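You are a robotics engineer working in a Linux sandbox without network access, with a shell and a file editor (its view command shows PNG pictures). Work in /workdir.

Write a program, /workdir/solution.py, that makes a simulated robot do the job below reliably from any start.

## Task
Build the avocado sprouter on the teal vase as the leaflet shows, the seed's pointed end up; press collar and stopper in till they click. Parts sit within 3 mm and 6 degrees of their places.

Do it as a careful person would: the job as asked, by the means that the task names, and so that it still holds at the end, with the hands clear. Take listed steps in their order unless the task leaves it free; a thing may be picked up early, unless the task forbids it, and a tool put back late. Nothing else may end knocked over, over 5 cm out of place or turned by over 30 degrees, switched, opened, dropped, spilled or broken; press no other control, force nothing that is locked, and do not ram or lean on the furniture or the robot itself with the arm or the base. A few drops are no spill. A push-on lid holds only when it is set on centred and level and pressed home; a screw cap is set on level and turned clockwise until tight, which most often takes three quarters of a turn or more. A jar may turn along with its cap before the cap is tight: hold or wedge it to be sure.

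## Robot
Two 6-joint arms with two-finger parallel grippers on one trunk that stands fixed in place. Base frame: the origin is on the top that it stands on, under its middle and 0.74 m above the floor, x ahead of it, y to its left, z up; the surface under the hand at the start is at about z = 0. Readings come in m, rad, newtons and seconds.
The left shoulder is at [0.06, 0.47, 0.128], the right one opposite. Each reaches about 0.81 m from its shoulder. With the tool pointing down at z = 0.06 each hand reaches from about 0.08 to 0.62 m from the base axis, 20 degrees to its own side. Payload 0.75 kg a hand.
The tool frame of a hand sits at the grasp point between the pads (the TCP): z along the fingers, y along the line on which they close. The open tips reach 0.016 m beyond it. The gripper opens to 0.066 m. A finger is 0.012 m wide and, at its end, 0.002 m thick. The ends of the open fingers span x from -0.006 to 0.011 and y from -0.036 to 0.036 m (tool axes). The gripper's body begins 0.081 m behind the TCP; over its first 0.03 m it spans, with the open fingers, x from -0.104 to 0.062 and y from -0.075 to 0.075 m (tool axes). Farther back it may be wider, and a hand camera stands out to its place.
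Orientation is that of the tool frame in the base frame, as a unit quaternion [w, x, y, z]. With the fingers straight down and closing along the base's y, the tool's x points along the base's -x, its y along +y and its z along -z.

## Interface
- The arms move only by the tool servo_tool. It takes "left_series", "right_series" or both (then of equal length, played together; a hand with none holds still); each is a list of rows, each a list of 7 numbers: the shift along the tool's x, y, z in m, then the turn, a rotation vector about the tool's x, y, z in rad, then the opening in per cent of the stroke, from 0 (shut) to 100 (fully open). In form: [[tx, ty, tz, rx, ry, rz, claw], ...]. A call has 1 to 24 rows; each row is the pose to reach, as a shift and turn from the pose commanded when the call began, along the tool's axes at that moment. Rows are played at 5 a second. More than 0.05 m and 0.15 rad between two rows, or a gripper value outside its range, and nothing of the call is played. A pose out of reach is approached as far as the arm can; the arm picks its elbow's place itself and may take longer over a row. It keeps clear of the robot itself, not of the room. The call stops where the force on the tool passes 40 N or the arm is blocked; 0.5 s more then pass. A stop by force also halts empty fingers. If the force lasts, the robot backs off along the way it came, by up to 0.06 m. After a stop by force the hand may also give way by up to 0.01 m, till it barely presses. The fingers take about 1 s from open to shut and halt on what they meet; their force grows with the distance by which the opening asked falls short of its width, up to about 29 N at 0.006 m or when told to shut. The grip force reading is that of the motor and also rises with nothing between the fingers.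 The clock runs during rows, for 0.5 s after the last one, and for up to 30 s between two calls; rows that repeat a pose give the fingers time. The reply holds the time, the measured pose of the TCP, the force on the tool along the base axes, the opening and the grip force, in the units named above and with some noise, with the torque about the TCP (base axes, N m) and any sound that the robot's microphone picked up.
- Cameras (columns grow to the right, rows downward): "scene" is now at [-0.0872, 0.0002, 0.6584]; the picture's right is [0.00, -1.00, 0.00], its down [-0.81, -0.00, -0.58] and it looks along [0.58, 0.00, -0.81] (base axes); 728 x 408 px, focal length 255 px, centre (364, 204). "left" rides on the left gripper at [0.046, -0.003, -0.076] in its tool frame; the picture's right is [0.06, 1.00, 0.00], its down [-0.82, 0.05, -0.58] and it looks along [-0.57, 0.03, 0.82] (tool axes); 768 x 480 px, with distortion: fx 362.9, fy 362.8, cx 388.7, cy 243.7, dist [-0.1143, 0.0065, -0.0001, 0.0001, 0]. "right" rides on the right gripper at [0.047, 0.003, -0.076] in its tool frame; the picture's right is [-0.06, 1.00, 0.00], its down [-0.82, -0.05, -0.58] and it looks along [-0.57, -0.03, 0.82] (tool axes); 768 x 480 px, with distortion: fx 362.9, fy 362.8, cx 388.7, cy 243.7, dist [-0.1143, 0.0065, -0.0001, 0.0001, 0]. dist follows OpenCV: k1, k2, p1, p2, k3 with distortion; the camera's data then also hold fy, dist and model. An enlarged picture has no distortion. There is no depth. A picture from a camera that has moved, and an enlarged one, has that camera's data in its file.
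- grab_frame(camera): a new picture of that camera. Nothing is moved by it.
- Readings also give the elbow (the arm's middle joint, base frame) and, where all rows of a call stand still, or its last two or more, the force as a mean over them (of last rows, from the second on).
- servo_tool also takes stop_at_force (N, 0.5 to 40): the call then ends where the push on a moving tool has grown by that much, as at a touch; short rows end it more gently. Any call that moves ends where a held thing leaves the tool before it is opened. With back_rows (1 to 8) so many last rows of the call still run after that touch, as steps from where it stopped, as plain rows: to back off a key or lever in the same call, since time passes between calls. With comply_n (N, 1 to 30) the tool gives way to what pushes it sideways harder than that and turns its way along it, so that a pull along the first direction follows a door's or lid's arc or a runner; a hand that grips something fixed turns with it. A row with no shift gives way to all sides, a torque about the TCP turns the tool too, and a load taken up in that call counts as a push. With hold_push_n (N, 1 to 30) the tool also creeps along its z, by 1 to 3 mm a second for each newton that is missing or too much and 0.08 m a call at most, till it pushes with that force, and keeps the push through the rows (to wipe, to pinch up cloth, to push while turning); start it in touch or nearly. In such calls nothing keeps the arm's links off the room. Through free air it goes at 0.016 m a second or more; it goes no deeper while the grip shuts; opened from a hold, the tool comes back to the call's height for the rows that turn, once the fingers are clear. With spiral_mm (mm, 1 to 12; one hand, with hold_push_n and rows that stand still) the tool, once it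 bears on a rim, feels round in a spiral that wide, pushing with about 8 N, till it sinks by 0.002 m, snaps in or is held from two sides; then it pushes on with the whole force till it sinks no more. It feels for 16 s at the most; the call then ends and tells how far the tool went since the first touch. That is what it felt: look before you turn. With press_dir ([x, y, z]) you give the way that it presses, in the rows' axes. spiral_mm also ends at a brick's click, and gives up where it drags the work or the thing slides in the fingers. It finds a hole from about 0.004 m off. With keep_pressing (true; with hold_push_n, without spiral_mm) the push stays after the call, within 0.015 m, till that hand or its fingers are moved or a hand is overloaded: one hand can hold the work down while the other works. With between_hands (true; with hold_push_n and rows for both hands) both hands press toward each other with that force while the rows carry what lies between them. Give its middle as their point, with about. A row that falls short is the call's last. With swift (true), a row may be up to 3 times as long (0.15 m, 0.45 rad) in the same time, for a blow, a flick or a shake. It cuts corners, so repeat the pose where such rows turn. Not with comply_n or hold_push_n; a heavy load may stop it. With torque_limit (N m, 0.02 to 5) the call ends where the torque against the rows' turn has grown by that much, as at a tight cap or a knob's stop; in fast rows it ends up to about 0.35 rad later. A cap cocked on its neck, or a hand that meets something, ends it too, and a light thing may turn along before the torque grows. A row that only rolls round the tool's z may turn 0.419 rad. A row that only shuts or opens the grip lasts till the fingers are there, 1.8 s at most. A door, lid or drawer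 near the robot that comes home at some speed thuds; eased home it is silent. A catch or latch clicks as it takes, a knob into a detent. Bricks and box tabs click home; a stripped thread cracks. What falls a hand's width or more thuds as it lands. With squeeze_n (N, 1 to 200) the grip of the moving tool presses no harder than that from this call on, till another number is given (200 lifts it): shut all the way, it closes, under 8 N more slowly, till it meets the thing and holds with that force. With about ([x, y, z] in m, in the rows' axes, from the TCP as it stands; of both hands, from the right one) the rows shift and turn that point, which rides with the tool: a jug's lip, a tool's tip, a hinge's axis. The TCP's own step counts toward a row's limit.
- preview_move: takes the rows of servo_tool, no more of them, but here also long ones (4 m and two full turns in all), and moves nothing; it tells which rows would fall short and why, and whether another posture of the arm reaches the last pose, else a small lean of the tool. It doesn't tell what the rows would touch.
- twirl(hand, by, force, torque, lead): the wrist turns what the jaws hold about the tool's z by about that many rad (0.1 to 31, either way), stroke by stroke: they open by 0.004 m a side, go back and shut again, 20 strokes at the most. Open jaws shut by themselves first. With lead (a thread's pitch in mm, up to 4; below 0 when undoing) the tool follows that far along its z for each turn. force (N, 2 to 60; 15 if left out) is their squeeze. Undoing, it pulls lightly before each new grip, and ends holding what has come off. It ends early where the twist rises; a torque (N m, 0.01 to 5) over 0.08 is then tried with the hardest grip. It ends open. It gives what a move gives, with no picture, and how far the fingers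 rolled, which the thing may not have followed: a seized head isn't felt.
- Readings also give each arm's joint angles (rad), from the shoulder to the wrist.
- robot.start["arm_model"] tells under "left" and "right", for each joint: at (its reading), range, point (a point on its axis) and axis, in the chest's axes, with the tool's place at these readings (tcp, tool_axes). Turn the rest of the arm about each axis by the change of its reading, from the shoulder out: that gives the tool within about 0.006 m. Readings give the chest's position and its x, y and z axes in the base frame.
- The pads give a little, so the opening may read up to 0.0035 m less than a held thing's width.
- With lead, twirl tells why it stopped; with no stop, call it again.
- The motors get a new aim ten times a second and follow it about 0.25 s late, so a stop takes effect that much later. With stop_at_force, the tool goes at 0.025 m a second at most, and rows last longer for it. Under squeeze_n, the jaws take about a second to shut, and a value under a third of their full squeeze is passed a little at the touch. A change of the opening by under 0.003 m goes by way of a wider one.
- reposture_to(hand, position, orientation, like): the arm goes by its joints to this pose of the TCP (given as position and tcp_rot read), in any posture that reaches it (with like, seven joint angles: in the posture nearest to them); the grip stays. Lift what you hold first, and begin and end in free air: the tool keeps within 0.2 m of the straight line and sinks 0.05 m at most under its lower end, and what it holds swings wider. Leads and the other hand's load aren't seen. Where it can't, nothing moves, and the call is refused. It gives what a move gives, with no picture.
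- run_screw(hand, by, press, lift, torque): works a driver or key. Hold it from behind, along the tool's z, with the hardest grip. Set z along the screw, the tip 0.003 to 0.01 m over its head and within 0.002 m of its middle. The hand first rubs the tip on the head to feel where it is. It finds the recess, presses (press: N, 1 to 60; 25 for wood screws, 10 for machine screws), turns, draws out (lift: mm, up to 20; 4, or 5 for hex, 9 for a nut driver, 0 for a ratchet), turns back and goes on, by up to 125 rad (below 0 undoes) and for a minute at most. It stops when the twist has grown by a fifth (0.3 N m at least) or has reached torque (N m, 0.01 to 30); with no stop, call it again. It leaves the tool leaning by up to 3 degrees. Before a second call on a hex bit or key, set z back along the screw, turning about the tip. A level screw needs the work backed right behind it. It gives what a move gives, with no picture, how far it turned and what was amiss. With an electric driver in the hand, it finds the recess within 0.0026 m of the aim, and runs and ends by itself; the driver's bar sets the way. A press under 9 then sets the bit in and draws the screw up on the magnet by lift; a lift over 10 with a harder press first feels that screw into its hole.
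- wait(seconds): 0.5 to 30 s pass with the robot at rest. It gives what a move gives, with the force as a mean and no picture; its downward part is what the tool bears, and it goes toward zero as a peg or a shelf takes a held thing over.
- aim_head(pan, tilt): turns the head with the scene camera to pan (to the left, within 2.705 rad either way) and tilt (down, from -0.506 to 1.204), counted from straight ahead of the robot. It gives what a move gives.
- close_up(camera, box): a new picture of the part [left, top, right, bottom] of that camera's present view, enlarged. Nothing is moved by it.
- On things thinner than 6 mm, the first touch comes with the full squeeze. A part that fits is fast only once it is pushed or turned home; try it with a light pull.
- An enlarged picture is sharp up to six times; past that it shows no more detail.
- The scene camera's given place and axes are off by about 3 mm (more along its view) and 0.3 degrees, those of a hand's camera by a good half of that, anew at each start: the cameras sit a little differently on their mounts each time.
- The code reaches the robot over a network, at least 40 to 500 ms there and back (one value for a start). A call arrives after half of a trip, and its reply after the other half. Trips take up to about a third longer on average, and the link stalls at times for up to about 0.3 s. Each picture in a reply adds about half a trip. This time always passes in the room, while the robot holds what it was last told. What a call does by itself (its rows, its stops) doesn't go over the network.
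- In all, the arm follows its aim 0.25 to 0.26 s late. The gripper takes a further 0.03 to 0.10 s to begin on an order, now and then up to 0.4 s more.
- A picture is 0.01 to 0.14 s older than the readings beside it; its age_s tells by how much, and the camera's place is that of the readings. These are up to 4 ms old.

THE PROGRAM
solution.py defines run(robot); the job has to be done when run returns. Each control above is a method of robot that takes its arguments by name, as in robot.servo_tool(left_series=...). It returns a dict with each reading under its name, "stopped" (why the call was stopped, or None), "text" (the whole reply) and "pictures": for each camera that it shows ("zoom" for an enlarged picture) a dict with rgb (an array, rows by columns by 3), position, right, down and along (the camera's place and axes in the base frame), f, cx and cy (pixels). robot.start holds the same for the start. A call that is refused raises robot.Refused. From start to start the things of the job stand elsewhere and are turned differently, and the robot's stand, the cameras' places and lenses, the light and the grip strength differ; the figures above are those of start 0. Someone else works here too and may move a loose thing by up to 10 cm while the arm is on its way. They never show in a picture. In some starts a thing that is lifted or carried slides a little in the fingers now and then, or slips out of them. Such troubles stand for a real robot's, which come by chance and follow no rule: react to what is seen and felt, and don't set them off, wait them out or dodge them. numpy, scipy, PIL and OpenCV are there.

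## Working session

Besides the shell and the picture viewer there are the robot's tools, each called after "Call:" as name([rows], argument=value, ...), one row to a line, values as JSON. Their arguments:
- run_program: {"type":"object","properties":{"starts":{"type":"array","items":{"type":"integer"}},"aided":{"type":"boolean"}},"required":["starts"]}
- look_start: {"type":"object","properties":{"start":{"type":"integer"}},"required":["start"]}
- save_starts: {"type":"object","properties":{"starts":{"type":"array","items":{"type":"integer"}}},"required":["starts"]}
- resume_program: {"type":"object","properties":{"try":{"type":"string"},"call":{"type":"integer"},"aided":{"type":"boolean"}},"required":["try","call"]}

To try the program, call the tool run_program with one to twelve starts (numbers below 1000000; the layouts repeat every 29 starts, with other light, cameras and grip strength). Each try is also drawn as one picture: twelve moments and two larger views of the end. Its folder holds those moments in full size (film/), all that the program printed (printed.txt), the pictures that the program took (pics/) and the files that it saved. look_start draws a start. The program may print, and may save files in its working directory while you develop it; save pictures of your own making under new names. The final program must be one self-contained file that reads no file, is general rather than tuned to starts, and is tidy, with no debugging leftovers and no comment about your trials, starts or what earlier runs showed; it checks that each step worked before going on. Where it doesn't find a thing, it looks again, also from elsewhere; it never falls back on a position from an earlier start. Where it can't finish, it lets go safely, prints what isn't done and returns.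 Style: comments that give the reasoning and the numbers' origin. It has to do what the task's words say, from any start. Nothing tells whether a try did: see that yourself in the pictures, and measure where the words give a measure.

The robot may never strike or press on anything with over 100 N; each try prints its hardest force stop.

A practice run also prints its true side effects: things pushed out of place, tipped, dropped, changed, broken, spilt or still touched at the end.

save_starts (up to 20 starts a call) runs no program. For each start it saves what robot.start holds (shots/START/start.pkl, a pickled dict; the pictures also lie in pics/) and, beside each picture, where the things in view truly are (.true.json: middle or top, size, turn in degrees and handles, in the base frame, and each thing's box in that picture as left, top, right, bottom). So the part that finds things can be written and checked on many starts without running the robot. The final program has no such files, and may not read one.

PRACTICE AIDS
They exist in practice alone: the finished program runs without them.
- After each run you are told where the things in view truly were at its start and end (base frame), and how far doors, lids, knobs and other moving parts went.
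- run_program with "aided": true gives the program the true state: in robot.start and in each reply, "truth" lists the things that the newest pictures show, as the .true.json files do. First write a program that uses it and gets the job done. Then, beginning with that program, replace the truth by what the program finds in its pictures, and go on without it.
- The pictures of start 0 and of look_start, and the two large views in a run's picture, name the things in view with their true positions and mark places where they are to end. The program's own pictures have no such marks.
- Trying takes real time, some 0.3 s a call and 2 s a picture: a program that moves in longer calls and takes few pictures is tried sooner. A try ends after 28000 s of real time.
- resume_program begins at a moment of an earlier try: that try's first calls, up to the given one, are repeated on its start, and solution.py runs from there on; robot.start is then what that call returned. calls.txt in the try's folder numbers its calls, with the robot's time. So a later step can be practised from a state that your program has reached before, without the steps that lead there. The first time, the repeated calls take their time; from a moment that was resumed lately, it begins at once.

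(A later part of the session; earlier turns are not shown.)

```bash
cd /workdir; ls; wc -l src/*.py; cat fin.sh mk.sh; cat /tmp/S.py /tmp/ld.py /tmp/t234.py
```

```text
__pycache__
after.py
audit.py
before.py
dev
fin.sh
lay.py
mk.sh
mont.py
pics
raise_t.py
runs
shots
solution.py
src
start0
starts.py
wall_t.py
   173 src/10_geometry.py
   133 src/20_shapes.py
    63 src/22_sections.py
   145 src/30_fit.py
   352 src/40_arm.py
   247 src/50_calib.py
   240 src/60_room.py
   131 src/70_survey.py
   217 src/80_scout.py
   148 src/85_plan.py
   402 src/90_job.py
  2251 total
#!/bin/sh
cd /workdir; cat src/*.py | grep -v '# DEBUG$' > solution.py; python3 -m py_compile solution.py
#!/bin/sh
cd /workdir; cat src/*.py dev/tail.py "$@" > solution.py; python3 -m py_compile solution.py
import glob
def S(a,b):
    r=[f for f in glob.glob('/workdir/src/*.py') if a in open(f).read()]; assert len(r)==1,(r,a)
    s=open(r[0]).read(); assert s.count(a)==1,(s.count(a),a); open(r[0],'w').write(s.replace(a,b))
import sys,pickle,numpy as np
sys.path.insert(0,'/workdir')
import solution as S
from solution import *
def load(d,c):
    class U(pickle.Unpickler):
        def persistent_load(s,p): return S.__dict__[p[1]] if p[0]=='g' else None if p[0]=='robot' else np.load(f'/workdir/runs/{d}/{p[1]}')
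    return U(open(f'/workdir/runs/{d}/state_{c}.pkl','rb')).load()
def qs(d):
    import re
    out={}
    for l in open(f'/workdir/runs/{d}/log.txt'):
        if l.startswith('     q'):
            m=re.findall(r'\[[^\]]*\]',l); out[int(l.split()[1])]=[np.array(eval(x)) for x in m[:2]]
    return out
S.log=lambda *a,**k: None
exec(open('/tmp/ld.py').read())
def worst(room,arm,q,stray=0):
    g=room.ball_gaps(arm,q,max(arm.opening,arm.width),arm.load,(),stray); pts,r=room.balls(arm,q,max(arm.opening,arm.width),arm.load); k=np.argmin(g); p,R=arm.forward(q)
    return f'gap {g[k]/MM:.1f} ball {k}/{len(g)} at {np.round(pts[k]/MM)} tool {np.round(R.T@(pts[k]-p)/MM)} r {r[k]/MM:.0f} leeway {arm.leeway(q):.2f}'
job=load('064_start234',147); room=job.room; arm=job.arms[1]
print(np.round(arm.pose[0]/MM),worst(room,arm,arm.joints)); print([len(s) for s in room.shafts(arm,arm.joints)]); print(worst(room,arm,room.shafts(arm,arm.joints)[-1][-1])); print(worst(room,arm,PARKED))
print('245'); import glob; print(glob.glob('runs/064_start245/state_3*'))
job=load('064_start245',324); room=job.room; arm=job.arms[1]
p,R=room.shunned[-1]; q=arm.inverse(p-R[:,2]*standoff(STOPPER),R); arm.opening=STROKE
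print(worst(room,arm,q)); print([len(s) for s in room.shafts(arm,q)]); 
for s in room.shafts(arm,q): print(np.round(arm.forward(s[-1])[0]/MM),worst(room,arm,s[-1]))
```

```bash
cd /workdir; cat src/10_geometry.py src/40_arm.py
```

```text
"""Builds the avocado sprouter on its vase: collar, cradle, seed, dome and stopper.

The head finds everything on the table, and the wood's grain calibrates the soft arms. Each part
is found by fitting its outline to pictures: where it lies, how it sits in the fingers, and how
it sits on the vase afterwards. The catches of collar and stopper are pressed until they are heard
to click. After any setback the arms stand clear, and the work goes on from a fresh look.
"""

from collections import Counter, namedtuple
from contextlib import suppress
from copy import copy
from itertools import product

import cv2
import numpy as np
from scipy.spatial.transform import Rotation

MM = 0.001
DEG = np.pi / 180
UP = np.array([0.0, 0.0, 1.0])
LEVEL = np.eye(3)[:2]


class Setback(Exception):
    """A step did not work; the job looks at the table afresh and tries again."""


class Slid(Setback):
    """The held part has shifted in the fingers; only its move needs planning again."""


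# ------------------------------------------------------------------ geometry

def turn(vector):
    """Rotation matrices of rotation vectors."""
    vector = np.asarray(vector, float)
    return Rotation.from_rotvec(vector.reshape(-1, 3)).as_matrix().reshape(vector.shape + (3,))


def turn_vector(matrix):
    return Rotation.from_matrix(matrix).as_rotvec()


def about_y(angle):
    return turn(np.multiply.outer(angle, [0.0, 1.0, 0.0]))


def about_z(angle):
    return turn(np.multiply.outer(angle, UP))


def apply(matrices, vectors):
    return np.einsum("...ij,...j->...i", matrices, vectors)


def length(vectors):
    return np.linalg.norm(vectors, axis=-1)


def unit(vectors):
    return vectors / np.maximum(length(vectors), 1e-12)[..., None]


def angle_between(a, b):
    return np.arctan2(length(np.cross(a, b)), a @ b)


def swing(a, b):
    """The smallest rotation that takes direction a to direction b."""
    axis = np.cross(a, b)
    if length(axis) < 1e-9:
        axis = np.cross(a, np.eye(3)[np.argmin(np.abs(a))])
    return turn(unit(axis) * angle_between(a, b))


def heading(angle):
    """Level unit vectors, counted from straight ahead towards the left."""
    return np.stack([np.cos(angle), np.sin(angle), 0 * angle], -1)


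def bearing(vector):
    return np.arctan2(vector[1], vector[0])


def on_plane(origin, rays, z=0.0):
    """Where rays meet the level plane at height z."""
    return origin + rays * ((z - origin[..., 2]) / np.minimum(rays[..., 2], -1e-3))[..., None]


def level_grid(low, count, step, z=0.0):
    """Points of a level grid; rows run along x and columns along y."""
    x, y = np.meshgrid(low[0] + step * np.arange(count[0]),
                       low[1] + step * np.arange(count[1]), indexing="ij")
    return np.stack([x, y, np.full_like(x, z)], -1)


# ------------------------------------------------------------------ pictures

def sample(image, pixels):
    """Interpolated values at a 2-D array of (column, row) places; zero outside."""
    return cv2.remap(image, pixels.astype(np.float32), None, cv2.INTER_LINEAR)


def blur(image, sigma):
    return cv2.GaussianBlur(image, (0, 0), sigma)


def disc(radius):
    return cv2.getStructuringElement(cv2.MORPH_ELLIPSE, (2 * int(radius) + 1,) * 2)


def grown(mask, radius):
    return cv2.dilate(np.uint8(mask), disc(radius)) > 0


class View:
    """A picture with its camera; p and R are replaced by the calibrated pose."""

    def __init__(self, picture):
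        self.rgb = picture["rgb"]
        self.log = np.log(self.rgb.astype(np.float32) + 12)  # the offset tames grain in the dark
        self.p = np.array(picture["position"], float)
        axes = np.array([picture[key] for key in ("right", "down", "along")]).T
        self.R = Rotation.from_matrix(axes).as_matrix()
        self.focal = np.array([picture["f"], picture.get("fy", picture["f"])])
        self.centre = np.array([picture["cx"], picture["cy"]]) - 0.5
        self.radial = np.array(picture.get("dist", np.zeros(5)))[[0, 1, 4]]
        self.size = np.array(self.rgb.shape[1::-1])
        # 1 where the picture can be used: off its border and not behind the fingers.
        self.open = np.zeros(self.rgb.shape[:2], np.float32)
        self.open[3:-3, 3:-3] = 1

    def _stretch(self, xy):
        # The lens polynomial folds back far outside the picture, hence the cap.
        r2 = np.minimum((xy * xy).sum(-1, keepdims=True), 3.0)
        return 1 + r2 * (self.radial[0] + r2 * (self.radial[1] + r2 * self.radial[2]))

    def project(self, points, pose=None):
        p, R = pose or (self.p, self.R)
        local = (points - p) @ R
        xy = local[..., :2] / np.maximum(local[..., 2:], 1e-3)
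        if self.radial.any():
            xy = xy * self._stretch(xy)
        return xy * self.focal + self.centre

    def rays(self, pixels):
        seen = (np.asarray(pixels, float) - self.centre) / self.focal
        xy = seen
        for _ in range(12):
            xy = seen / self._stretch(xy)
        return unit(np.concatenate([xy, np.ones_like(xy[..., :1])], -1)) @ self.R.T

    def scale(self, point):
        """Pixels per metre at a point."""
        return self.focal[0] / max((point - self.p) @ self.R[:, 2], 0.02)

    def narrowed(self, point, share):
        """The same picture, for a thing at this point that has only this share of its width."""
        view = copy(self)
        view.focal = self.focal * [share, 1]
        view.centre = self.centre + self.project(point) - view.project(point)
        return view

    def shows(self, points):
        if not len(points):
            return np.zeros(0, bool)
        return sample(self.open, self.project(points[None]))[0] > 0.99

    def covered(self, points):
        """The pixels inside the outline of a cloud of points."""
        pixels = np.clip(self.project(np.reshape(points, (-1, 3))), -5000, 5000)
        mask = np.zeros(self.open.shape, np.uint8)
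        return cv2.fillConvexPoly(mask, cv2.convexHull(np.int32(pixels.round())), 1) > 0


# ------------------------------------------------------------------ the arms

STROKE = 66 * MM
# Half the band (rad) in which each joint's friction holds it against its command, a little
# under what reversing the joint shows, so that making up for it never overshoots.
STICTION = np.array([1.5, 9.5, 5.0, 1.5, 2.0, 1.5]) * 1e-3
MOST_TILT = 3 * DEG  # half of what the task allows a part
# Joint ranges used: inside the stops, and off the stretched elbow and the straight wrist,
# where the robot's own solver would fall short.
JOINT_LOW = np.array([-2.6, -1.2, 0.55, -1.75, 0.25, -2.85])
JOINT_HIGH = np.array([2.6, 1.12, 2.9, 1.75, 2.08, 2.85])
# Per arm: the six joints' offsets, the shift and tilt of its foot, and the shift and turn of
# the camera on its mount. These are their usual sizes, which put a hand 2 to 6 degrees off.
ARM_DOUBT = np.repeat([DEG, 3 * DEG, 2.5 * MM, 0.35 * DEG, 1.2 * MM, 0.2 * DEG], 3)
# Corners of the +y finger's tip and root in the tool frame, with y counted from its pad;
# triangulated from the hand camera at four openings.
FINGER = np.array([[-0.8, 0, 15], [8.4, 0, 15.6], [-0.8, 1.7, 15], [8.4, 1.7, 15.6],
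                   [-22.4, 4.8, -51.6], [22, 4.8, -51.6], [-22, 20, -51.6],
                   [22.5, 29.8, -51.6]]) * MM
PAD = np.array([3.8, 0, 12]) * MM  # where the pads bear, in the tool frame


class Link:
    """The robot's calls, with a refusal as a setback and with an ear on the catches."""

    def __init__(self, robot):
        self.robot, self.start = robot, robot.start
        self.clicks = 0  # catches that have snapped in and have not popped out again

    def call(self, name, **arguments):
        try:
            reply = getattr(self.robot, name)(**arguments)
        except self.robot.Refused as refusal:
            raise Setback(f"{name} was refused: {refusal}") from refusal
        for sound in (reply.get("heard") or "").split(", "):
            self.clicks = max(0, self.clicks + {"snap": 1, "pop": -1}.get(sound, 0))
        return reply

    def picture(self, camera, box=None):
        if box is None:
            return View(self.call("grab_frame", camera=camera)["pictures"][camera])
        box = [int(value) for value in box]
        return View(self.call("close_up", camera=camera, box=box)["pictures"]["zoom"])


class Fingers:
    """The outline of both fingers in the tool frame, in a form that fit takes for a shape."""
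    height = 0.0

    def __init__(self, width):
        self.corners = np.array([(FINGER + [0, width / 2, 0]) * [1, side, 1] for side in (-1, 1)])

    def edges(self, eye):
        starts = self.corners[:, [0, 0, 3]]
        runs = (self.corners[:, [1, 4, 7]] - starts) * [[0.85], [0.4], [0.4]]
        points = starts + np.multiply.outer(np.linspace(0.15, 1, 20), runs)
        return points.reshape(-1, 3), unit(np.cross(runs, eye - points)).reshape(-1, 3)

    @staticmethod
    def hides(points, eye):
        return np.zeros(len(points), bool)


def hand_axes(yaw, pitch):
    """The tool pointing down, then leant by pitch to point along yaw, with the camera below."""
    return about_z(yaw) @ about_y(np.pi - np.asarray(pitch))


class Chain:
    """An arm's links. Joints are kept with the right arm's signs, which makes both arms alike."""

    def __init__(self, start, side):
        model = start["arm_model"][side]
        points = np.array(model["point"] + [model["tcp"]]) + start["chest position"]
        sign = np.sign(model["axis"][0][2])
        self.signs = np.array([sign, 1, 1, sign, 1, sign])
        self.shoulder, self.stand = points[1], np.eye(3)
        self.links = length(np.diff(points[[1, 3, 5, 7]], axis=0))
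        upper = about_z(-sign * model["at"][0]) @ (points[3] - points[1])
        self.crook = np.arctan2(upper[0], upper[2]) - model["at"][1]

    def frames(self, q):
        """Shoulder, elbow, wrist and TCP, the six joint axes and the tool's axes."""
        waist = self.stand @ about_z(q[..., 0])
        forearm = waist @ about_y(q[..., 1] + q[..., 2]) @ about_z(q[..., 3])
        tool = forearm @ about_y(q[..., 4]) @ about_z(q[..., 5])
        elbow = self.shoulder + (waist @ about_y(q[..., 1] + self.crook))[..., 2] * self.links[0]
        wrist = elbow + forearm[..., 2] * self.links[1]
        points = [self.shoulder + 0 * elbow, elbow, wrist, wrist + tool[..., 2] * self.links[2]]
        axes = [waist[..., 2], waist[..., 1], waist[..., 1],
                forearm[..., 2], forearm[..., 1], tool[..., 2]]
        return np.stack(points, -2), np.stack(axes, -2), tool

    def forward(self, q):
        points, _, tool = self.frames(q)
        return points[..., 3, :], tool

    def inverse(self, p, R):
        """Joints for a pose, elbow up; a pose out of reach gives the stretched elbow."""
        upper, fore, hand = self.links
        wrist, R = (p - R[..., 2] * hand - self.shoulder) @ self.stand, self.stand.T @ R
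        waist = np.arctan2(wrist[..., 1], wrist[..., 0])
        cosine = np.clip((length(wrist) ** 2 - upper ** 2 - fore ** 2) / (2 * upper * fore), -1, 1)
        bend = np.arccos(cosine)
        lean = np.arctan2(length(wrist[..., :2]), wrist[..., 2]) \
            - np.arctan2(fore * np.sin(bend), upper + fore * cosine)
        M = np.swapaxes(about_z(waist) @ about_y(lean + bend), -1, -2) @ R
        return np.stack([waist, lean - self.crook, bend + self.crook,
                         np.arctan2(M[..., 1, 2], M[..., 0, 2]),
                         np.arccos(np.clip(M[..., 2, 2], -1, 1)),
                         np.arctan2(M[..., 2, 1], -M[..., 2, 0])], -1)

    def sharpen(self, q, p, R):
        """Joint readings come rounded to 0.1 degree; the pose, read to 0.1 mm, refines them."""
        points, axes, tool = self.frames(q)
        slopes = np.c_[np.cross(axes, points[3] - points[[0, 0, 1, 2, 2, 2]]), axes]
        weight = 1 / np.repeat([0.05 * MM, 1e-3], 3)
        miss = np.r_[np.r_[p - points[3], turn_vector(R @ tool.T)] * weight, np.zeros(6)]
        rows = np.r_[(slopes * weight).T, np.eye(6) / 1e-3]
        return q + np.linalg.lstsq(rows, miss, rcond=None)[0]


class Arm(Chain):
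    """One arm. Its poses and joints are the true ones; the motors' are called read."""

    def __init__(self, link, side):
        super().__init__(link.start, side)
        self.link, self.side = link, side
        self.nominal = Chain(link.start, side)  # as the robot believes it to be
        self.errors, self.calibrated = np.zeros(len(ARM_DOUBT)), False
        self.opening = STROKE
        self.load = None  # the held part, in the tool frame
        self.note(link.start)
        self.aim = self.read.copy()  # the joints last commanded
        self.wound = np.zeros(6)  # how far each command leads its joint
        self.lens = View(link.start["pictures"][side])
        p, R = self.nominal.forward(self.read)
        self.mount = R.T @ (self.lens.p - p), R.T @ self.lens.R  # the camera in the tool frame
        self.remount = np.zeros(3)  # how far it truly sits from there

    def adopt(self, errors):
        self.errors = errors
        self.shoulder, self.stand = self.nominal.shoulder + errors[6:9], turn(errors[9:12])

    def camera(self, read, errors=None):
        """The camera's true pose at these readings; either may be a stack of several."""
        offsets, *errors = np.split(self.errors if errors is None else errors, [6, 9, 12, 15], -1)
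        (p, R), shoulder = self.nominal.forward(read + offsets), self.nominal.shoulder
        p = p + apply(R, self.mount[0] + self.remount + errors[2])
        return (shoulder + errors[0] + apply(turn(errors[1]), p - shoulder),
                turn(errors[1]) @ R @ turn(errors[3]) @ self.mount[1])

    def read_joints(self, q):
        return q - self.errors[:6]

    def leeway(self, q):
        """How far (rad) the nearest joint is from the end of its range."""
        read = self.read_joints(q)
        return np.minimum(read - JOINT_LOW, JOINT_HIGH - read).min(-1)

    @property
    def joints(self):
        return self.read + self.errors[:6]

    @property
    def pose(self):
        return self.forward(self.joints)

    @property
    def holding(self):
        """Whether the fingers are still as far apart as the load could keep them."""
        return self.width > 0.7 * self.load.shape.radius

    @property
    def claw(self):
        return float(np.clip(100 * self.opening / STROKE, 0, 100))

    def note(self, reply):
        w, *xyz = reply[self.side + "_tcp_rot"]
        q = np.array(reply[self.side + "_joint angles"])[[0, 1, 3, 4, 5, 6]] * self.signs
        self.read = self.nominal.sharpen(q, np.array(reply[self.side + "_position"]),
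                                         Rotation.from_quat([*xyz, w]).as_matrix())
        self.width = reply[self.side + "_grip_width"]
        self.force = np.array(reply[self.side + "_wrist_force"])
        self.stopped = reply["stopped"] or ("out of reach" if "short" in reply["text"] else None)

    def rows(self, aims):
        """Rows that lead from the present command through the given read joints."""
        p0, R0 = self.nominal.forward(self.aim)
        return [[*map(float, R0.T @ (p - p0)), *map(float, turn_vector(R0.T @ R)), self.claw]
                for p, R in zip(*self.nominal.forward(np.array(aims)))]

    def servo(self, rows):
        self.note(self.link.call("servo_tool", **{self.side + "_series": rows}))

    def play(self, aims):
        """Command the given read joints, one a row."""
        for first in range(0, len(aims), 24):
            batch, before = aims[first:first + 24], self.read
            self.servo(self.rows(batch))
            if self.stopped:
                # After a stop the robot takes up its command from where the arm is.
                self.aim, self.wound = self.read.copy(), np.zeros(6)
                raise Setback(f"the {self.side} arm was stopped: {self.stopped}")
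            self.wound = np.clip(self.wound + (batch[-1] - self.aim) - (self.read - before),
                                 -STICTION, STICTION)
            last = batch[-1] - (batch[-4] if len(batch) > 3 else self.aim)
            driven = (np.abs(self.read - before) > 0.004) & (np.abs(last) > 0.004)
            self.wound[driven] = (np.sign(last) * STICTION)[driven]
            self.aim = np.array(batch[-1])

    def follow(self, path, speed=0.15):
        """Run through true joints at about speed (m/s), easing in and out."""
        path = between(np.r_[[self.read], self.read_joints(np.array(path))], 0.02)
        p, R = self.nominal.forward(path)
        # A row lasts 0.2 s; the 0.11 rad keep it under the 0.15 that a row may turn.
        cost = np.max([length(np.diff(p, axis=0)) / (0.2 * speed),
                       length(turn_vector(np.swapaxes(R[:-1], 1, 2) @ R[1:])) / 0.11,
                       np.abs(np.diff(path, axis=0)).max(1) / 0.13], 0)
        run = np.r_[0, np.cumsum(cost)]
        pace = np.r_[0.4, np.ones(int(np.ceil(run[-1]))), 0.55, 0.25, 0.08, 0]
        at = np.cumsum(pace) * run[-1] / pace.sum()
        stations = np.stack([np.interp(at, run, joint) for joint in path.T], -1)
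        aims, lead = [], self.wound
        for station, step in zip(stations, np.diff(stations, axis=0, prepend=[self.read])):
            lead = np.clip(lead + step / 0.002 * STICTION, -STICTION, STICTION)
            aims.append(station + lead)
        self.play(aims)
        # In free air the command leads by the friction alone; this keeps errors from adding up.
        self.aim = self.read + self.wound

    def glide(self, p, R, speed=0.04):
        """A straight move of the TCP."""
        now_p, now_R = self.pose
        shares = np.linspace(0, 1, 3 + int(length(p - now_p) / 0.01))[1:]
        self.follow(self.inverse(now_p + np.outer(shares, p - now_p),
                                 turn(np.outer(shares, turn_vector(R @ now_R.T))) @ now_R), speed)

    def bend(self, elbow):
        """Draw a stretched arm in until its elbow has this angle (rad). It goes level and slowly,
        since the joints move fast there."""
        for _ in range(4):
            if self.read[2] < elbow:
                R = self.nominal.forward(self.aim)[1]
                step = R.T @ (2 * MM * UP - 5 * MM * heading(self.read[0]))
                self.servo([[*map(float, step * k), 0, 0, 0, self.claw]
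                            for k in (1, 2, 3, 4, 5, 6, 6)])
                self.aim = self.read.copy()

    def tip(self, pose=None):
        """The point that has to be placed exactly: the held part's foot, or else the pads."""
        p, R = pose or self.pose
        return p + R @ (PAD if self.load is None else self.load.p)

    def flexed(self, q, shift, weights=1.0, first=2):
        """True joints that shift the tip from q by the elbow and wrist (or the wrist) alone."""
        goal, q, probes = self.tip(self.forward(q)) + shift, q.copy(), np.eye(6)[first:5] * 1e-4
        for _ in range(3):
            tip = self.tip(self.forward(q))
            slopes = (self.tip(self.forward(q + probes)) - tip) / 1e-4 * weights
            q[first:5] += np.linalg.lstsq(slopes.T, (goal - tip) * weights, rcond=None)[0]
        return q

    def tilt(self, q, R):
        return length(turn_vector(self.forward(q)[1] @ R.T))

    def nudge(self, shift, R, stir=0.0):
        """One short move of the tip, in two circles of radius stir if that is given. The heavy
        joints stick and then jump by millimetres, so they rest, and the hand leans a little
        off the axes R instead."""
        now = self.joints
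        goal = self.flexed(now, shift)
        if -0.006 < (goal - now)[2] * np.sign(self.wound[2]) < 0 and abs(shift[2]) < MM:
            goal = self.flexed(now, shift, np.array([1, 1, 0.3]), 3)
        if self.tilt(goal, R) > MOST_TILT:
            goal = self.inverse(self.tip() + shift - self.tip((0, R)), R)
        miss = self.read_joints(goal) - self.read
        # Joints that are within a milliradian are left as they are wound, except for the
        # shoulder, which would give way as soon as the elbow moves.
        need = np.clip((np.abs(miss) - 0.0007) / 0.001, 0, 1)
        step = miss + need * (np.sign(miss) * STICTION - self.wound)
        step[1] -= (1 - need[1]) * self.wound[1]
        count = 10 if stir else 1 + int(np.abs(step).max() / 0.02)
        rows = np.arange(1, count + 2)
        aims = self.aim + np.outer(np.minimum(rows / count, 1), step)
        if stir:
            levers = length(self.tip() - self.frames(now)[0][2]) * np.array([np.sin(now[4]), 1])
            swell = np.minimum(np.minimum(rows, count + 1 - rows) / 2, 1)[:, None]
            aims[:, 3:5] += swell * heading(rows * 4 * np.pi / count)[:, :2] \
                * (stir / levers + STICTION[3:5])
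        before = self.tip(), self.read  # DEBUG
        self.play(aims)
        log("    nudge", np.round(shift / MM, 1), "err", np.round((self.tip() - before[0] - shift) / MM, 1), "want", np.round(miss[:5] * 1e3, 1), "got", np.round((self.read - before[1])[:5] * 1e3, 1), "F", self.force)  # DEBUG

    def settle(self, goal, R, within):
        """Nudge the tip to goal, to within so much along the base's axes."""
        for step in range(10):
            miss = goal - self.tip()
            # Every move lands some 0.6 mm off by chance, so the demand eases as they add up.
            if length(miss / within) < 1 + 0.12 * step:
                return
            if miss[2] < 0 and self.force[2] > 18:  # more than friction shows
                raise Setback(f"the {self.side} hand has come down on something")
            self.nudge((0.75 if length(miss) > 1.5 * MM else 0.55) * miss, R)

    def grip(self, opening):
        self.opening = opening
        self.play([self.aim] * 3)

    def sight_fingers(self):
        """The camera sits some 2 mm off on its mount; where the fingers show tells how."""
        view = self.link.picture(self.side, [150, 60, 620, 354])
        view.p, view.R = self.mount
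        fingers, = slide([Body(Fingers(self.width), np.zeros(3))], view, 8 * MM)
        fingers = fit(fingers, [view], 3 * MM, 0, reach=1.5 * MM)
        log("fingers", self.side, np.round(fingers.p / MM, 1), fingers.score)  # DEBUG
        if fingers.score > 0.8:
            self.remount = -fingers.p
        return fingers.score > 0.8

    def mask_fingers(self, view):
        view.p, view.R = self.mount[0] + self.remount, self.mount[1]
        shares = np.linspace(0, 1, 9)[:, None, None, None]
        for corners in Fingers(self.width).corners:
            points = corners * shares + corners[:, None] * (1 - shares)
            view.open[grown(view.covered(points), 2)] = 0
        view.p, view.R = self.camera(self.read)
        return view

    def look(self, box=None):
        """A picture of this hand's camera, or of a part of its view."""
        self.note(self.link.call("wait", seconds=0.5))  # the arm creeps on after a move
        view = self.link.picture(self.side, box)
        view.read = self.read
        return self.mask_fingers(view)

    def look_at(self, *bodies):
        """An enlarged picture of these bodies."""
        points = np.concatenate([body.surface() for body in bodies])
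        pixels, size = self.lens.project(points, self.camera(self.read)), self.lens.size
        low = np.clip(pixels.min(0) - 35, 0, size - 100)
        high = np.clip(pixels.max(0) + 35, low + 100, size)
        return self.look([*low, *high])


def between(path, step):
    """The path with points put in, so that no joint moves more than step between two."""
    pieces = [np.linspace(a, b, 2 + int(np.abs(b - a).max() / step))[1:]
              for a, b in zip(path[:-1], path[1:])]
    return np.concatenate([[path[0]], *pieces])
```

```bash
cd /workdir; cat src/60_room.py src/70_survey.py
```

```text
# ------------------------------------------------------------------ keeping clear

TRAY_HALF = np.array([90, 120]) * MM
TRAY_FLOOR, TRAY_RIM, TRAY_WALL = 5 * MM, 14.5 * MM, 8 * MM
LEAFLET_WIDTH, LEAFLET_DEPTH, LEAFLET_TOP, LEAFLET_SLOPE = 0.42, 0.2, 0.265, 60 * DEG
# The table stands in a corner of the room; these are the nearest that its walls may be.
WALL_AHEAD, WALL_RIGHT = 0.61, -0.605
# Joints with the hand high over the arm's own side of the table, out of the head's view.
PARKED = np.array([0, -0.45, 1.55, 0, 1.7, 0])
STRAY = 0.1  # how far someone else may move a loose thing
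POLE_FOOT, ARM_FOOT = 0.055, 0.11
POLE = np.array([[0, 0, 0], [-0.13, 0, 0.65]])  # the mast that carries the head
# Balls (x, y, z, radius in mm) round the gripper's rail, its camera, the bracket opposite
# and its motor, in the tool frame; read off pictures of the hand.
GRIPPER = np.array(
    [(x, y, -92, 17) for x in (-20, -2, 16) for y in range(-62, 63, 25)]
    + [(51, 0, -84, 14), (-80, 0, -122, 33), (-45, 0, -135, 18)]
    + [(0, 0, z, 36) for z in (-130, -165, -200)]) * MM


def box_gap(local, half):
    """Signed distance to a box about the origin, in any number of dimensions."""
    beyond = np.abs(local) - half
    return length(np.maximum(beyond, 0)) + np.minimum(beyond.max(-1), 0)


def drum_gap(points, foot, axis, radius, height):
    along = (points - foot) @ axis
    out = length(points - foot - along[..., None] * axis)
    return box_gap(np.stack([out, along - height / 2], -1), [radius, height / 2])


def rod_gap(points, start, end, radius):
    share = np.clip((points - start) @ (end - start) / length(end - start) ** 2, 0, 1)
    return length(points - start - share[..., None] * (end - start)) - radius


def finger_balls(opening):
    """Points along the edges of both fingers, closest at the tips, and their carriages."""
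    shares = np.array([0, 0.08, 0.17, 0.3, 0.45, 0.62, 0.8, 1])[:, None, None]
    points = (FINGER[:4] + shares * (FINGER[4:8] - FINGER[:4])).reshape(-1, 3)
    balls = np.r_[np.c_[points, np.zeros(len(points))],
                  np.array([(-10, 10, -65, 17), (15, 10, -65, 17)]) * MM] + [0, opening / 2, 0, 0]
    return np.r_[balls, balls * [1, -1, 1, 1]]


def body_balls(body):
    """Points round a body's foot, waist and top."""
    ring = heading(np.arange(8) * np.pi / 4) @ swing(UP, body.axis).T * body.shape.radius
    points = np.concatenate([ring + body.at(share * body.shape.height) for share in (0, 0.5, 1)])
    return np.c_[points, np.zeros(len(points))]


class Room:
    """What is known to stand on the table, and how near an arm comes to it."""

    def __init__(self, arms):
        self.arms = arms
        self.bodies = {}  # by shape; a held part is its arm's load instead
        self.built = []  # the parts that are on the vase
        self.tray = None  # its middle and its axes
        self.leaflet = None  # the middle of its front edge and its axes
        self.shunned = []  # hand poses from which a step has failed

    def enter(self, body):
        """Note where a part is or, for a pile, all of its members."""
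        if isinstance(body.shape, Pile):
            for shape, member in body.shape.members.items():
                self.bodies[shape] = Body(shape, body.at(member.p[2]))
        else:
            self.bodies[body.shape] = body

    def where(self, shape):
        if shape not in self.bodies:
            raise Setback(f"the {shape.name} was not found")
        return self.bodies[shape]

    def pile(self):
        return Body(Pile(self.built), self.where(VASE).p * [1, 1, 0])

    def seat(self, shape):
        """The part in its place."""
        support, height = SEATS[shape]
        return Body(shape, self.where(support).at(height))

    def loose(self):
        """The parts that lie about, in the leaflet's order."""
        return [self.bodies[shape] for shape in PARTS[len(self.built):] if shape in self.bodies]

    def perched(self):
        """Those of them that are on the vase without being in their seats."""
        return [body for body in self.loose() if body.middle[2] > VASE.height - 0.02]

    def loads(self):
        return [arm.load.carried(*arm.pose) for arm in self.arms if arm.load]

    def lacks(self, shape):
        return shape not in [*self.bodies, *(load.shape for load in self.loads())]

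    def near(self, shape, point):
        """The other things that could hide a part at this point."""
        return [body for body in self.bodies.values()
                if body.shape is not shape and length(body.middle - point) < 0.25]

    def beyond_tray(self, points):
        if self.tray is None:
            return 1 + 0 * points[..., 2]
        return box_gap(((points - self.tray[0]) @ self.tray[1])[..., :2], TRAY_HALF)

    def floor(self, points):
        """The height of what a part at these points stands on."""
        return TRAY_FLOOR * (self.beyond_tray(points) < 0)

    def gaps(self, points, skip=(), stray=0.0):
        """Distance from points to the nearest thing other than the table and the arms' links."""
        gaps = [WALL_AHEAD - points[..., 0], points[..., 1] - WALL_RIGHT,
                drum_gap(points, POLE[0], UP, POLE_FOOT, 0.035), rod_gap(points, *POLE, 0.035)]
        for arm in self.arms:
            foot = arm.shoulder * [1, 1, 0]
            gaps += [drum_gap(points, foot, UP, ARM_FOOT, 0.012),
                     drum_gap(points, foot, UP, 0.075, 0.15)]
        for shape, body in self.bodies.items():
            if shape not in skip:
                gaps += [drum_gap(points, body.at(low), body.axis, radius, high - low)
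                         for radius, low, high in shape.drums]
            if stray:
                gaps.append(drum_gap(points, body.middle * [1, 1, 0], UP, shape.radius + stray,
                                     body.surface()[:, 2].max() - 15 * MM))
        across_rim = np.stack([self.beyond_tray(points) + TRAY_WALL / 2, points[..., 2]], -1)
        gaps.append(box_gap(across_rim, [TRAY_WALL / 2, TRAY_RIM]))
        if self.leaflet is not None:
            local = (points - self.leaflet[0]) @ self.leaflet[1]
            gaps.append(np.maximum(
                local @ [-np.sin(LEAFLET_SLOPE), 0, np.cos(LEAFLET_SLOPE)],
                box_gap(local - [LEAFLET_DEPTH / 2, 0, 0],
                        [LEAFLET_DEPTH / 2, LEAFLET_WIDTH / 2, LEAFLET_TOP])))
        return np.min(gaps, 0)

    @staticmethod
    def balls(arm, q, opening, load=None):
        """For each row of true joints, the middles of balls that hold arm, hand and load,
        and their radii."""
        # The fingers are placed to a millimetre; the rest is given 6 mm more.
        in_hand = np.concatenate([finger_balls(opening), GRIPPER + [0, 0, 0, 6 * MM]]
                                 + ([body_balls(load)] if load else []))
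        joints, axes, tool = arm.frames(q)
        hand = joints[..., 3:, :] + in_hand[:, :3] @ np.swapaxes(tool, -1, -2)
        shares = np.linspace(0.2, 1, 6)[:, None]
        links = [joints[..., i:i + 1, :] * (1 - shares) + joints[..., i + 1:i + 2, :] * shares
                 for i in (0, 1)]
        # The upper arm's lower half stands over its own foot and can meet nothing.
        # Its top is crooked; the crook stands out behind the elbow and is 15 cm wide.
        crook = arm.shoulder + (about_z(q[..., :1]) @ about_y(q[..., 1:2]))[..., 2] * arm.links[0]
        corners = [middle + axes[..., 1:2, :] * [[-0.055], [0.055]]
                   for middle in (crook, joints[..., 1:2, :])]
        points = np.concatenate([hand, links[0][..., 3:, :], links[1], *corners], -2)
        return points, np.r_[in_hand[:, 3], [0.045] * 9, [0.025] * 4]

    def ball_gaps(self, arm, q, opening, load=None, skip=(), stray=0.0):
        points, radii = self.balls(arm, q, opening, load)
        gaps = np.minimum(self.gaps(points, skip, stray), points[..., 2] - self.floor(points))
        for other in self.arms:
            if other is not arm:
                joints = other.frames(other.joints)[0]
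                for start, end, radius in zip(joints, joints[1:], (0.05, 0.05, 0.11)):
                    gaps = np.minimum(gaps, rod_gap(points, start, end, radius))
        return gaps - radii

    def clearance(self, arm, q, stray=0.0):
        """The least gap round the arm and its hand as that now is. With stray, things may
        have been moved by that much, and the load may have slid."""
        load = arm.load
        if load and stray:
            load = Body(load.shape, load.p + [0, 0, slippage(load.shape)], load.axis)
        return self.ball_gaps(arm, q, max(arm.opening, arm.width), load, (), stray).min(-1)

    def admits(self, arm, q, margin):
        return (arm.leeway(q) > 0) & (self.clearance(arm, q) > margin)

    @staticmethod
    def guard_gap(arm, q):
        """How far the hand is from the zones round its arm's foot and the mast, which the
        robot keeps it out of. They go by the readings, and are mapped to about a centimetre
        with preview_move."""
        p, R = arm.nominal.forward(arm.read_joints(q))
        balls = np.r_[finger_balls(STROKE), GRIPPER]
        points = p[..., None, :] + balls[:, :3] @ np.swapaxes(R, -1, -2)
        gaps = [drum_gap(points, arm.nominal.shoulder * [1, 1, 0], UP, 0.108, 0.095),
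                drum_gap(points, POLE[0], UP, 0.05, 0.066), rod_gap(points, *POLE, 0.044)]
        return (np.min(gaps, 0) - balls[:, 3]).min(-1)

    def shafts(self, arm, q):
        """Clear straight ways up from q, of several lengths. Where there are not 10 cm to
        rise, they go back along the fingers or aslant."""
        (p, R), runs = arm.forward(q), []
        for way in (UP, -R[:, 2], *(UP + 0.6 * heading(np.arange(6) * np.pi / 3))):
            path = np.r_[[q], arm.inverse(p + np.outer(np.arange(1, 26) * 0.01, way), R)]
            gaps, leeway = self.clearance(arm, path), arm.leeway(path)
            # Close to a thing or to a joint's end, a shaft only has to come no closer.
            clear = (gaps > min(gaps[0] - MM, 5 * MM)) & (leeway > min(leeway[0] - 0.01, 0))
            runs.append(path[:np.cumprod(clear).sum()])
        run = max(runs, key=lambda run: min(len(run), 10))
        return [run[:count] for count in np.unique(np.minimum([1, 3, 6, 10, 14, 19, 26], len(run)))]

    def route(self, arm, goal):
        """The shortest clear way found to the true joints goal, and its speed. Its first leg
        goes up and across, if need be drawn in, and its second comes down."""
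        ways, downs = [], self.shafts(arm, goal)
        for up in self.shafts(arm, arm.joints):
            for down in downs:
                a, b = up[-1], down[-1]
                high = [np.r_[q[0], PARKED[1:5], (a[5] + b[5]) / 2] for q in (a, b)]
                arches = [[(a + b) / 2 + [0, -lift, fold, 0, 0, 0]]
                          for lift, fold in ((0, 0), (0.1, 0), (0.25, 0), (0.25, 0.25), (0.5, 0.4))]
                ways += [(up, np.array([a, *vias, b]), down[::-1])
                         for vias in (*arches, [np.mean(high, 0)], high) if arm.leeway(vias[0]) > 0]

        def effort(way):
            """The way's length; a load is best carried low, from where a fall does least harm."""
            p = arm.forward(np.r_[way[0][:1], way[1], way[2][-1:]])[0]
            return length(np.diff(p, axis=0)) @ (1 + bool(arm.load) * 10 * (p[1:, 2] + p[:-1, 2]))

        ways.sort(key=effort)
        # Where it can, the arm passes over all places that a thing may have been moved to.
        # At speed the soft joints cut corners by up to 2 cm.
        for stray, margin, speed in ((STRAY, 25 * MM, 0.15), (0, 25 * MM, 0.15),
                                     (0, 12 * MM, 0.06)):
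            for up, across, down in ways:
                ends = self.clearance(arm, across[[0, -1]], stray)
                if ends.min() < 0:
                    continue
                path = between(across, 0.03)
                run = np.r_[0, np.cumsum(length(np.diff(arm.forward(path)[0], axis=0)))]
                ramps = np.minimum(ends[0] + 0.3 * run, ends[1] + 0.3 * (run[-1] - run))
                if (self.clearance(arm, path, stray) > np.minimum(margin, ramps - MM)).all():
                    log("  route", arm.side, stray, margin, len(up), len(across), len(down))  # DEBUG
                    return np.r_[up, across], down, speed
        raise Setback(f"no clear way for the {arm.side} arm")


# ------------------------------------------------------------------ finding things from above

# Lowest and highest tint of each thing against the wood's. Cork has the wood's own tint.
TINTS = {VASE: [(-9, -1.0), (-0.52, 0.2)], CRADLE: [(-0.2, 0.42), (0.2, 9)],
         SEED: [(0.11, -0.2), (0.42, 0.6)], DOME: [(-0.5, -0.45), (-0.18, -0.04)],
         STOPPER: [(0.46, -0.7), (9, 0.5)], "paper": [(-0.42, -0.75), (-0.12, -0.22)]}


def tinted(view, thing):
    tint, bright = tints(view)
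    low, high = TINTS[thing]
    mask = np.uint8(bright & ((tint - view.wood > low) & (tint - view.wood < high)).all(2))
    # Where two colours meet, a seam of two or three pixels has the tints in between.
    return cv2.morphologyEx(mask, cv2.MORPH_OPEN, disc(2)) > 0


def stitch(views):
    """Pictures from one eye as a single one that looks straight down, a pixel to the
    millimetre of table. In it every level circle or rectangle keeps its form."""
    cells, total, weight = level_grid(MAP_LOW, MAP_COUNT, MM), 0, 0
    for view in views:
        pixels = view.project(cells)
        inside = cv2.distanceTransform(np.uint8(view.open), cv2.DIST_L1, 3)
        share = sample(inside, pixels)[..., None] ** 2
        total, weight = total + share * sample(np.float32(view.rgb), pixels), weight + share
    eye = views[0].p
    row, column = (eye[:2] - MAP_LOW) / MM + 0.5
    plan = View({"rgb": total / np.maximum(weight, 1e-6), "position": eye, "right": [0, 1, 0],
                 "down": [1, 0, 0], "along": -UP, "f": eye[2] / MM, "cx": column, "cy": row})
    plan.open *= weight[..., 0] > 1
    plan.cells = cells
    return plan


def off_robot(plan, arms):
    """The part of the plan that the mast and the parked arms leave free."""
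    x, y = plan.cells[..., 0], plan.cells[..., 1]
    free = (plan.open > 0) & (x > -0.062) & (np.hypot(np.maximum(x, 0), y) > POLE_FOOT + 4 * MM)
    for arm in arms:
        inward = np.maximum((arm.shoulder[1] - y) * np.sign(arm.shoulder[1]), 0)
        free &= np.hypot(np.maximum(x - arm.shoulder[0], 0), inward) > ARM_FOOT + 5 * MM
    return free


def find_leaflet(plan, free):
    """The middle of the front edge of the largest sheet of paper, and the sheet's axes."""
    count, labels, stats, _ = cv2.connectedComponentsWithStats(
        np.uint8(grown(tinted(plan, "paper") & free, 4)))
    best = 1 + np.argmax(stats[1:, cv2.CC_STAT_AREA]) if count > 1 else 0
    if not best or stats[best, cv2.CC_STAT_AREA] < 12000:  # twice the dome's, which is as pale
        return None
    # Only what lies in long runs counts, so a dome in front of the sheet is not taken for it.
    points = plan.cells[::2, ::2][labels[::2, ::2] == best]
    best = (0, 0, 0)
    for angle in np.arange(-30, 30, 0.5) * DEG:
        counts = np.bincount(np.int32(points @ heading(angle) / (4 * MM)) + 100, minlength=9)
        jumps = counts[2:] - counts[:-2]
        best = max(best, (jumps.max(), angle, (np.argmax(jumps) - 98.5) * 4 * MM))
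    R = about_z(best[1])
    local = points @ R - [best[2], 0, 0]
    ends = np.percentile(local[(local[:, 0] > 0) & (local[:, 0] < 0.02), 1], [1, 99])
    return R @ [best[2] - 3 * MM, ends.mean(), 0], R


def open_table(plan, room):
    """The part of the plan that neither the robot nor any thing found so far covers."""
    free = off_robot(plan, room.arms) & (plan.cells[..., 0] < WALL_AHEAD) \
        & (plan.cells[..., 1] > WALL_RIGHT)
    outlines = [body.surface() for body in room.bodies.values()]
    if room.leaflet is not None:
        run = LEAFLET_TOP / np.tan(LEAFLET_SLOPE)
        corners = [(x, side * LEAFLET_WIDTH / 2, z) for x, z in ((0, 0), (run, LEAFLET_TOP))
                   for side in (-1.04, 1.04)]
        outlines.append(room.leaflet[0] + corners @ room.leaflet[1].T)
    for points in outlines:
        free &= ~grown(plan.covered(points), 6)
    return free


def find_tray(plan, free):
    """The rectangle of the tray's size that has the most edge along all four of its sides."""
    shade = cv2.resize(plan.log.mean(2), None, fx=0.5, fy=0.5, interpolation=cv2.INTER_AREA)
    slopes = np.dstack(np.gradient(shade)) * free[::2, ::2, None]
    size, (tall, wide) = shade.shape[::-1], np.int32((TRAY_HALF - 2 * MM) / (2 * MM))
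    best = (0.02, None)  # bare wood gives about half of this
    for angle in np.arange(-90, 90, 2.0):
        warp = cv2.getRotationMatrix2D((size[0] / 2, size[1] / 2), angle, 1)
        warp[1, 2] += (size[0] - size[1]) / 2
        turned = cv2.warpAffine(slopes, warp, (size[0],) * 2)[..., ::-1] @ np.float32(warp[:, :2].T)
        edges = np.minimum(np.abs(turned), 0.08)
        upright = cv2.blur(edges[..., 0], (3, 2 * tall))
        level = cv2.blur(edges[..., 1], (2 * wide, 3))
        sides = [np.roll(upright, wide, 1), np.roll(upright, -wide, 1),
                 np.roll(level, tall, 0), np.roll(level, -tall, 0)]
        _, score, _, at = cv2.minMaxLoc(np.abs(np.prod(sides, 0)) ** 0.25)
        if score > best[0]:
            column, row = cv2.invertAffineTransform(warp) @ [*at, 1]
            middle = np.r_[MAP_LOW + (2 * np.array([row, column]) + 0.5) * MM, 0]
            best = (score, (middle, about_z(-angle * DEG)))
    log("tray", round(best[0], 3))  # DEBUG
    return best[1]


def resting(shape, view, pixel, room, axis=UP):
    """The part at rest with this axis and with its middle at this pixel."""
    height = ((shape.section - [0, shape.height / 2]) @ [length(axis[:2]), -axis[2]]).max()
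    middle = on_plane(view.p, view.rays(pixel), height)
    middle = on_plane(view.p, view.rays(pixel), height + room.floor(middle))
    return Body(shape, middle - axis * shape.height / 2, axis)


def spots(plan, shape, room):
    """The pixels where the part's middle may be, the likeliest first."""
    free = open_table(plan, room)
    if shape in TINTS:
        evidence = np.float32(tinted(plan, shape) & free)
    else:
        # The collar is what has edges much sharper than the grain and is nothing else.
        free &= np.abs(room.beyond_tray(plan.cells) + 2 * MM) > 10 * MM
        slope = length(np.dstack(np.gradient(blur(plan.log.mean(2), 0.8))))
        evidence = np.float32(np.clip((slope - 0.02) / 0.03, 0, 1) * free)
    width = (int(1.6 * shape.radius / MM) | 1,) * 2
    for _ in range(3):
        _, share, _, pixel = cv2.minMaxLoc(cv2.blur(cv2.blur(evidence, width), width))
        log("  spot", shape.name, round(share, 2))  # DEBUG
        if share < 0.05:
            return
        yield pixel
        cv2.circle(evidence, pixel, width[0], 0, -1)
```

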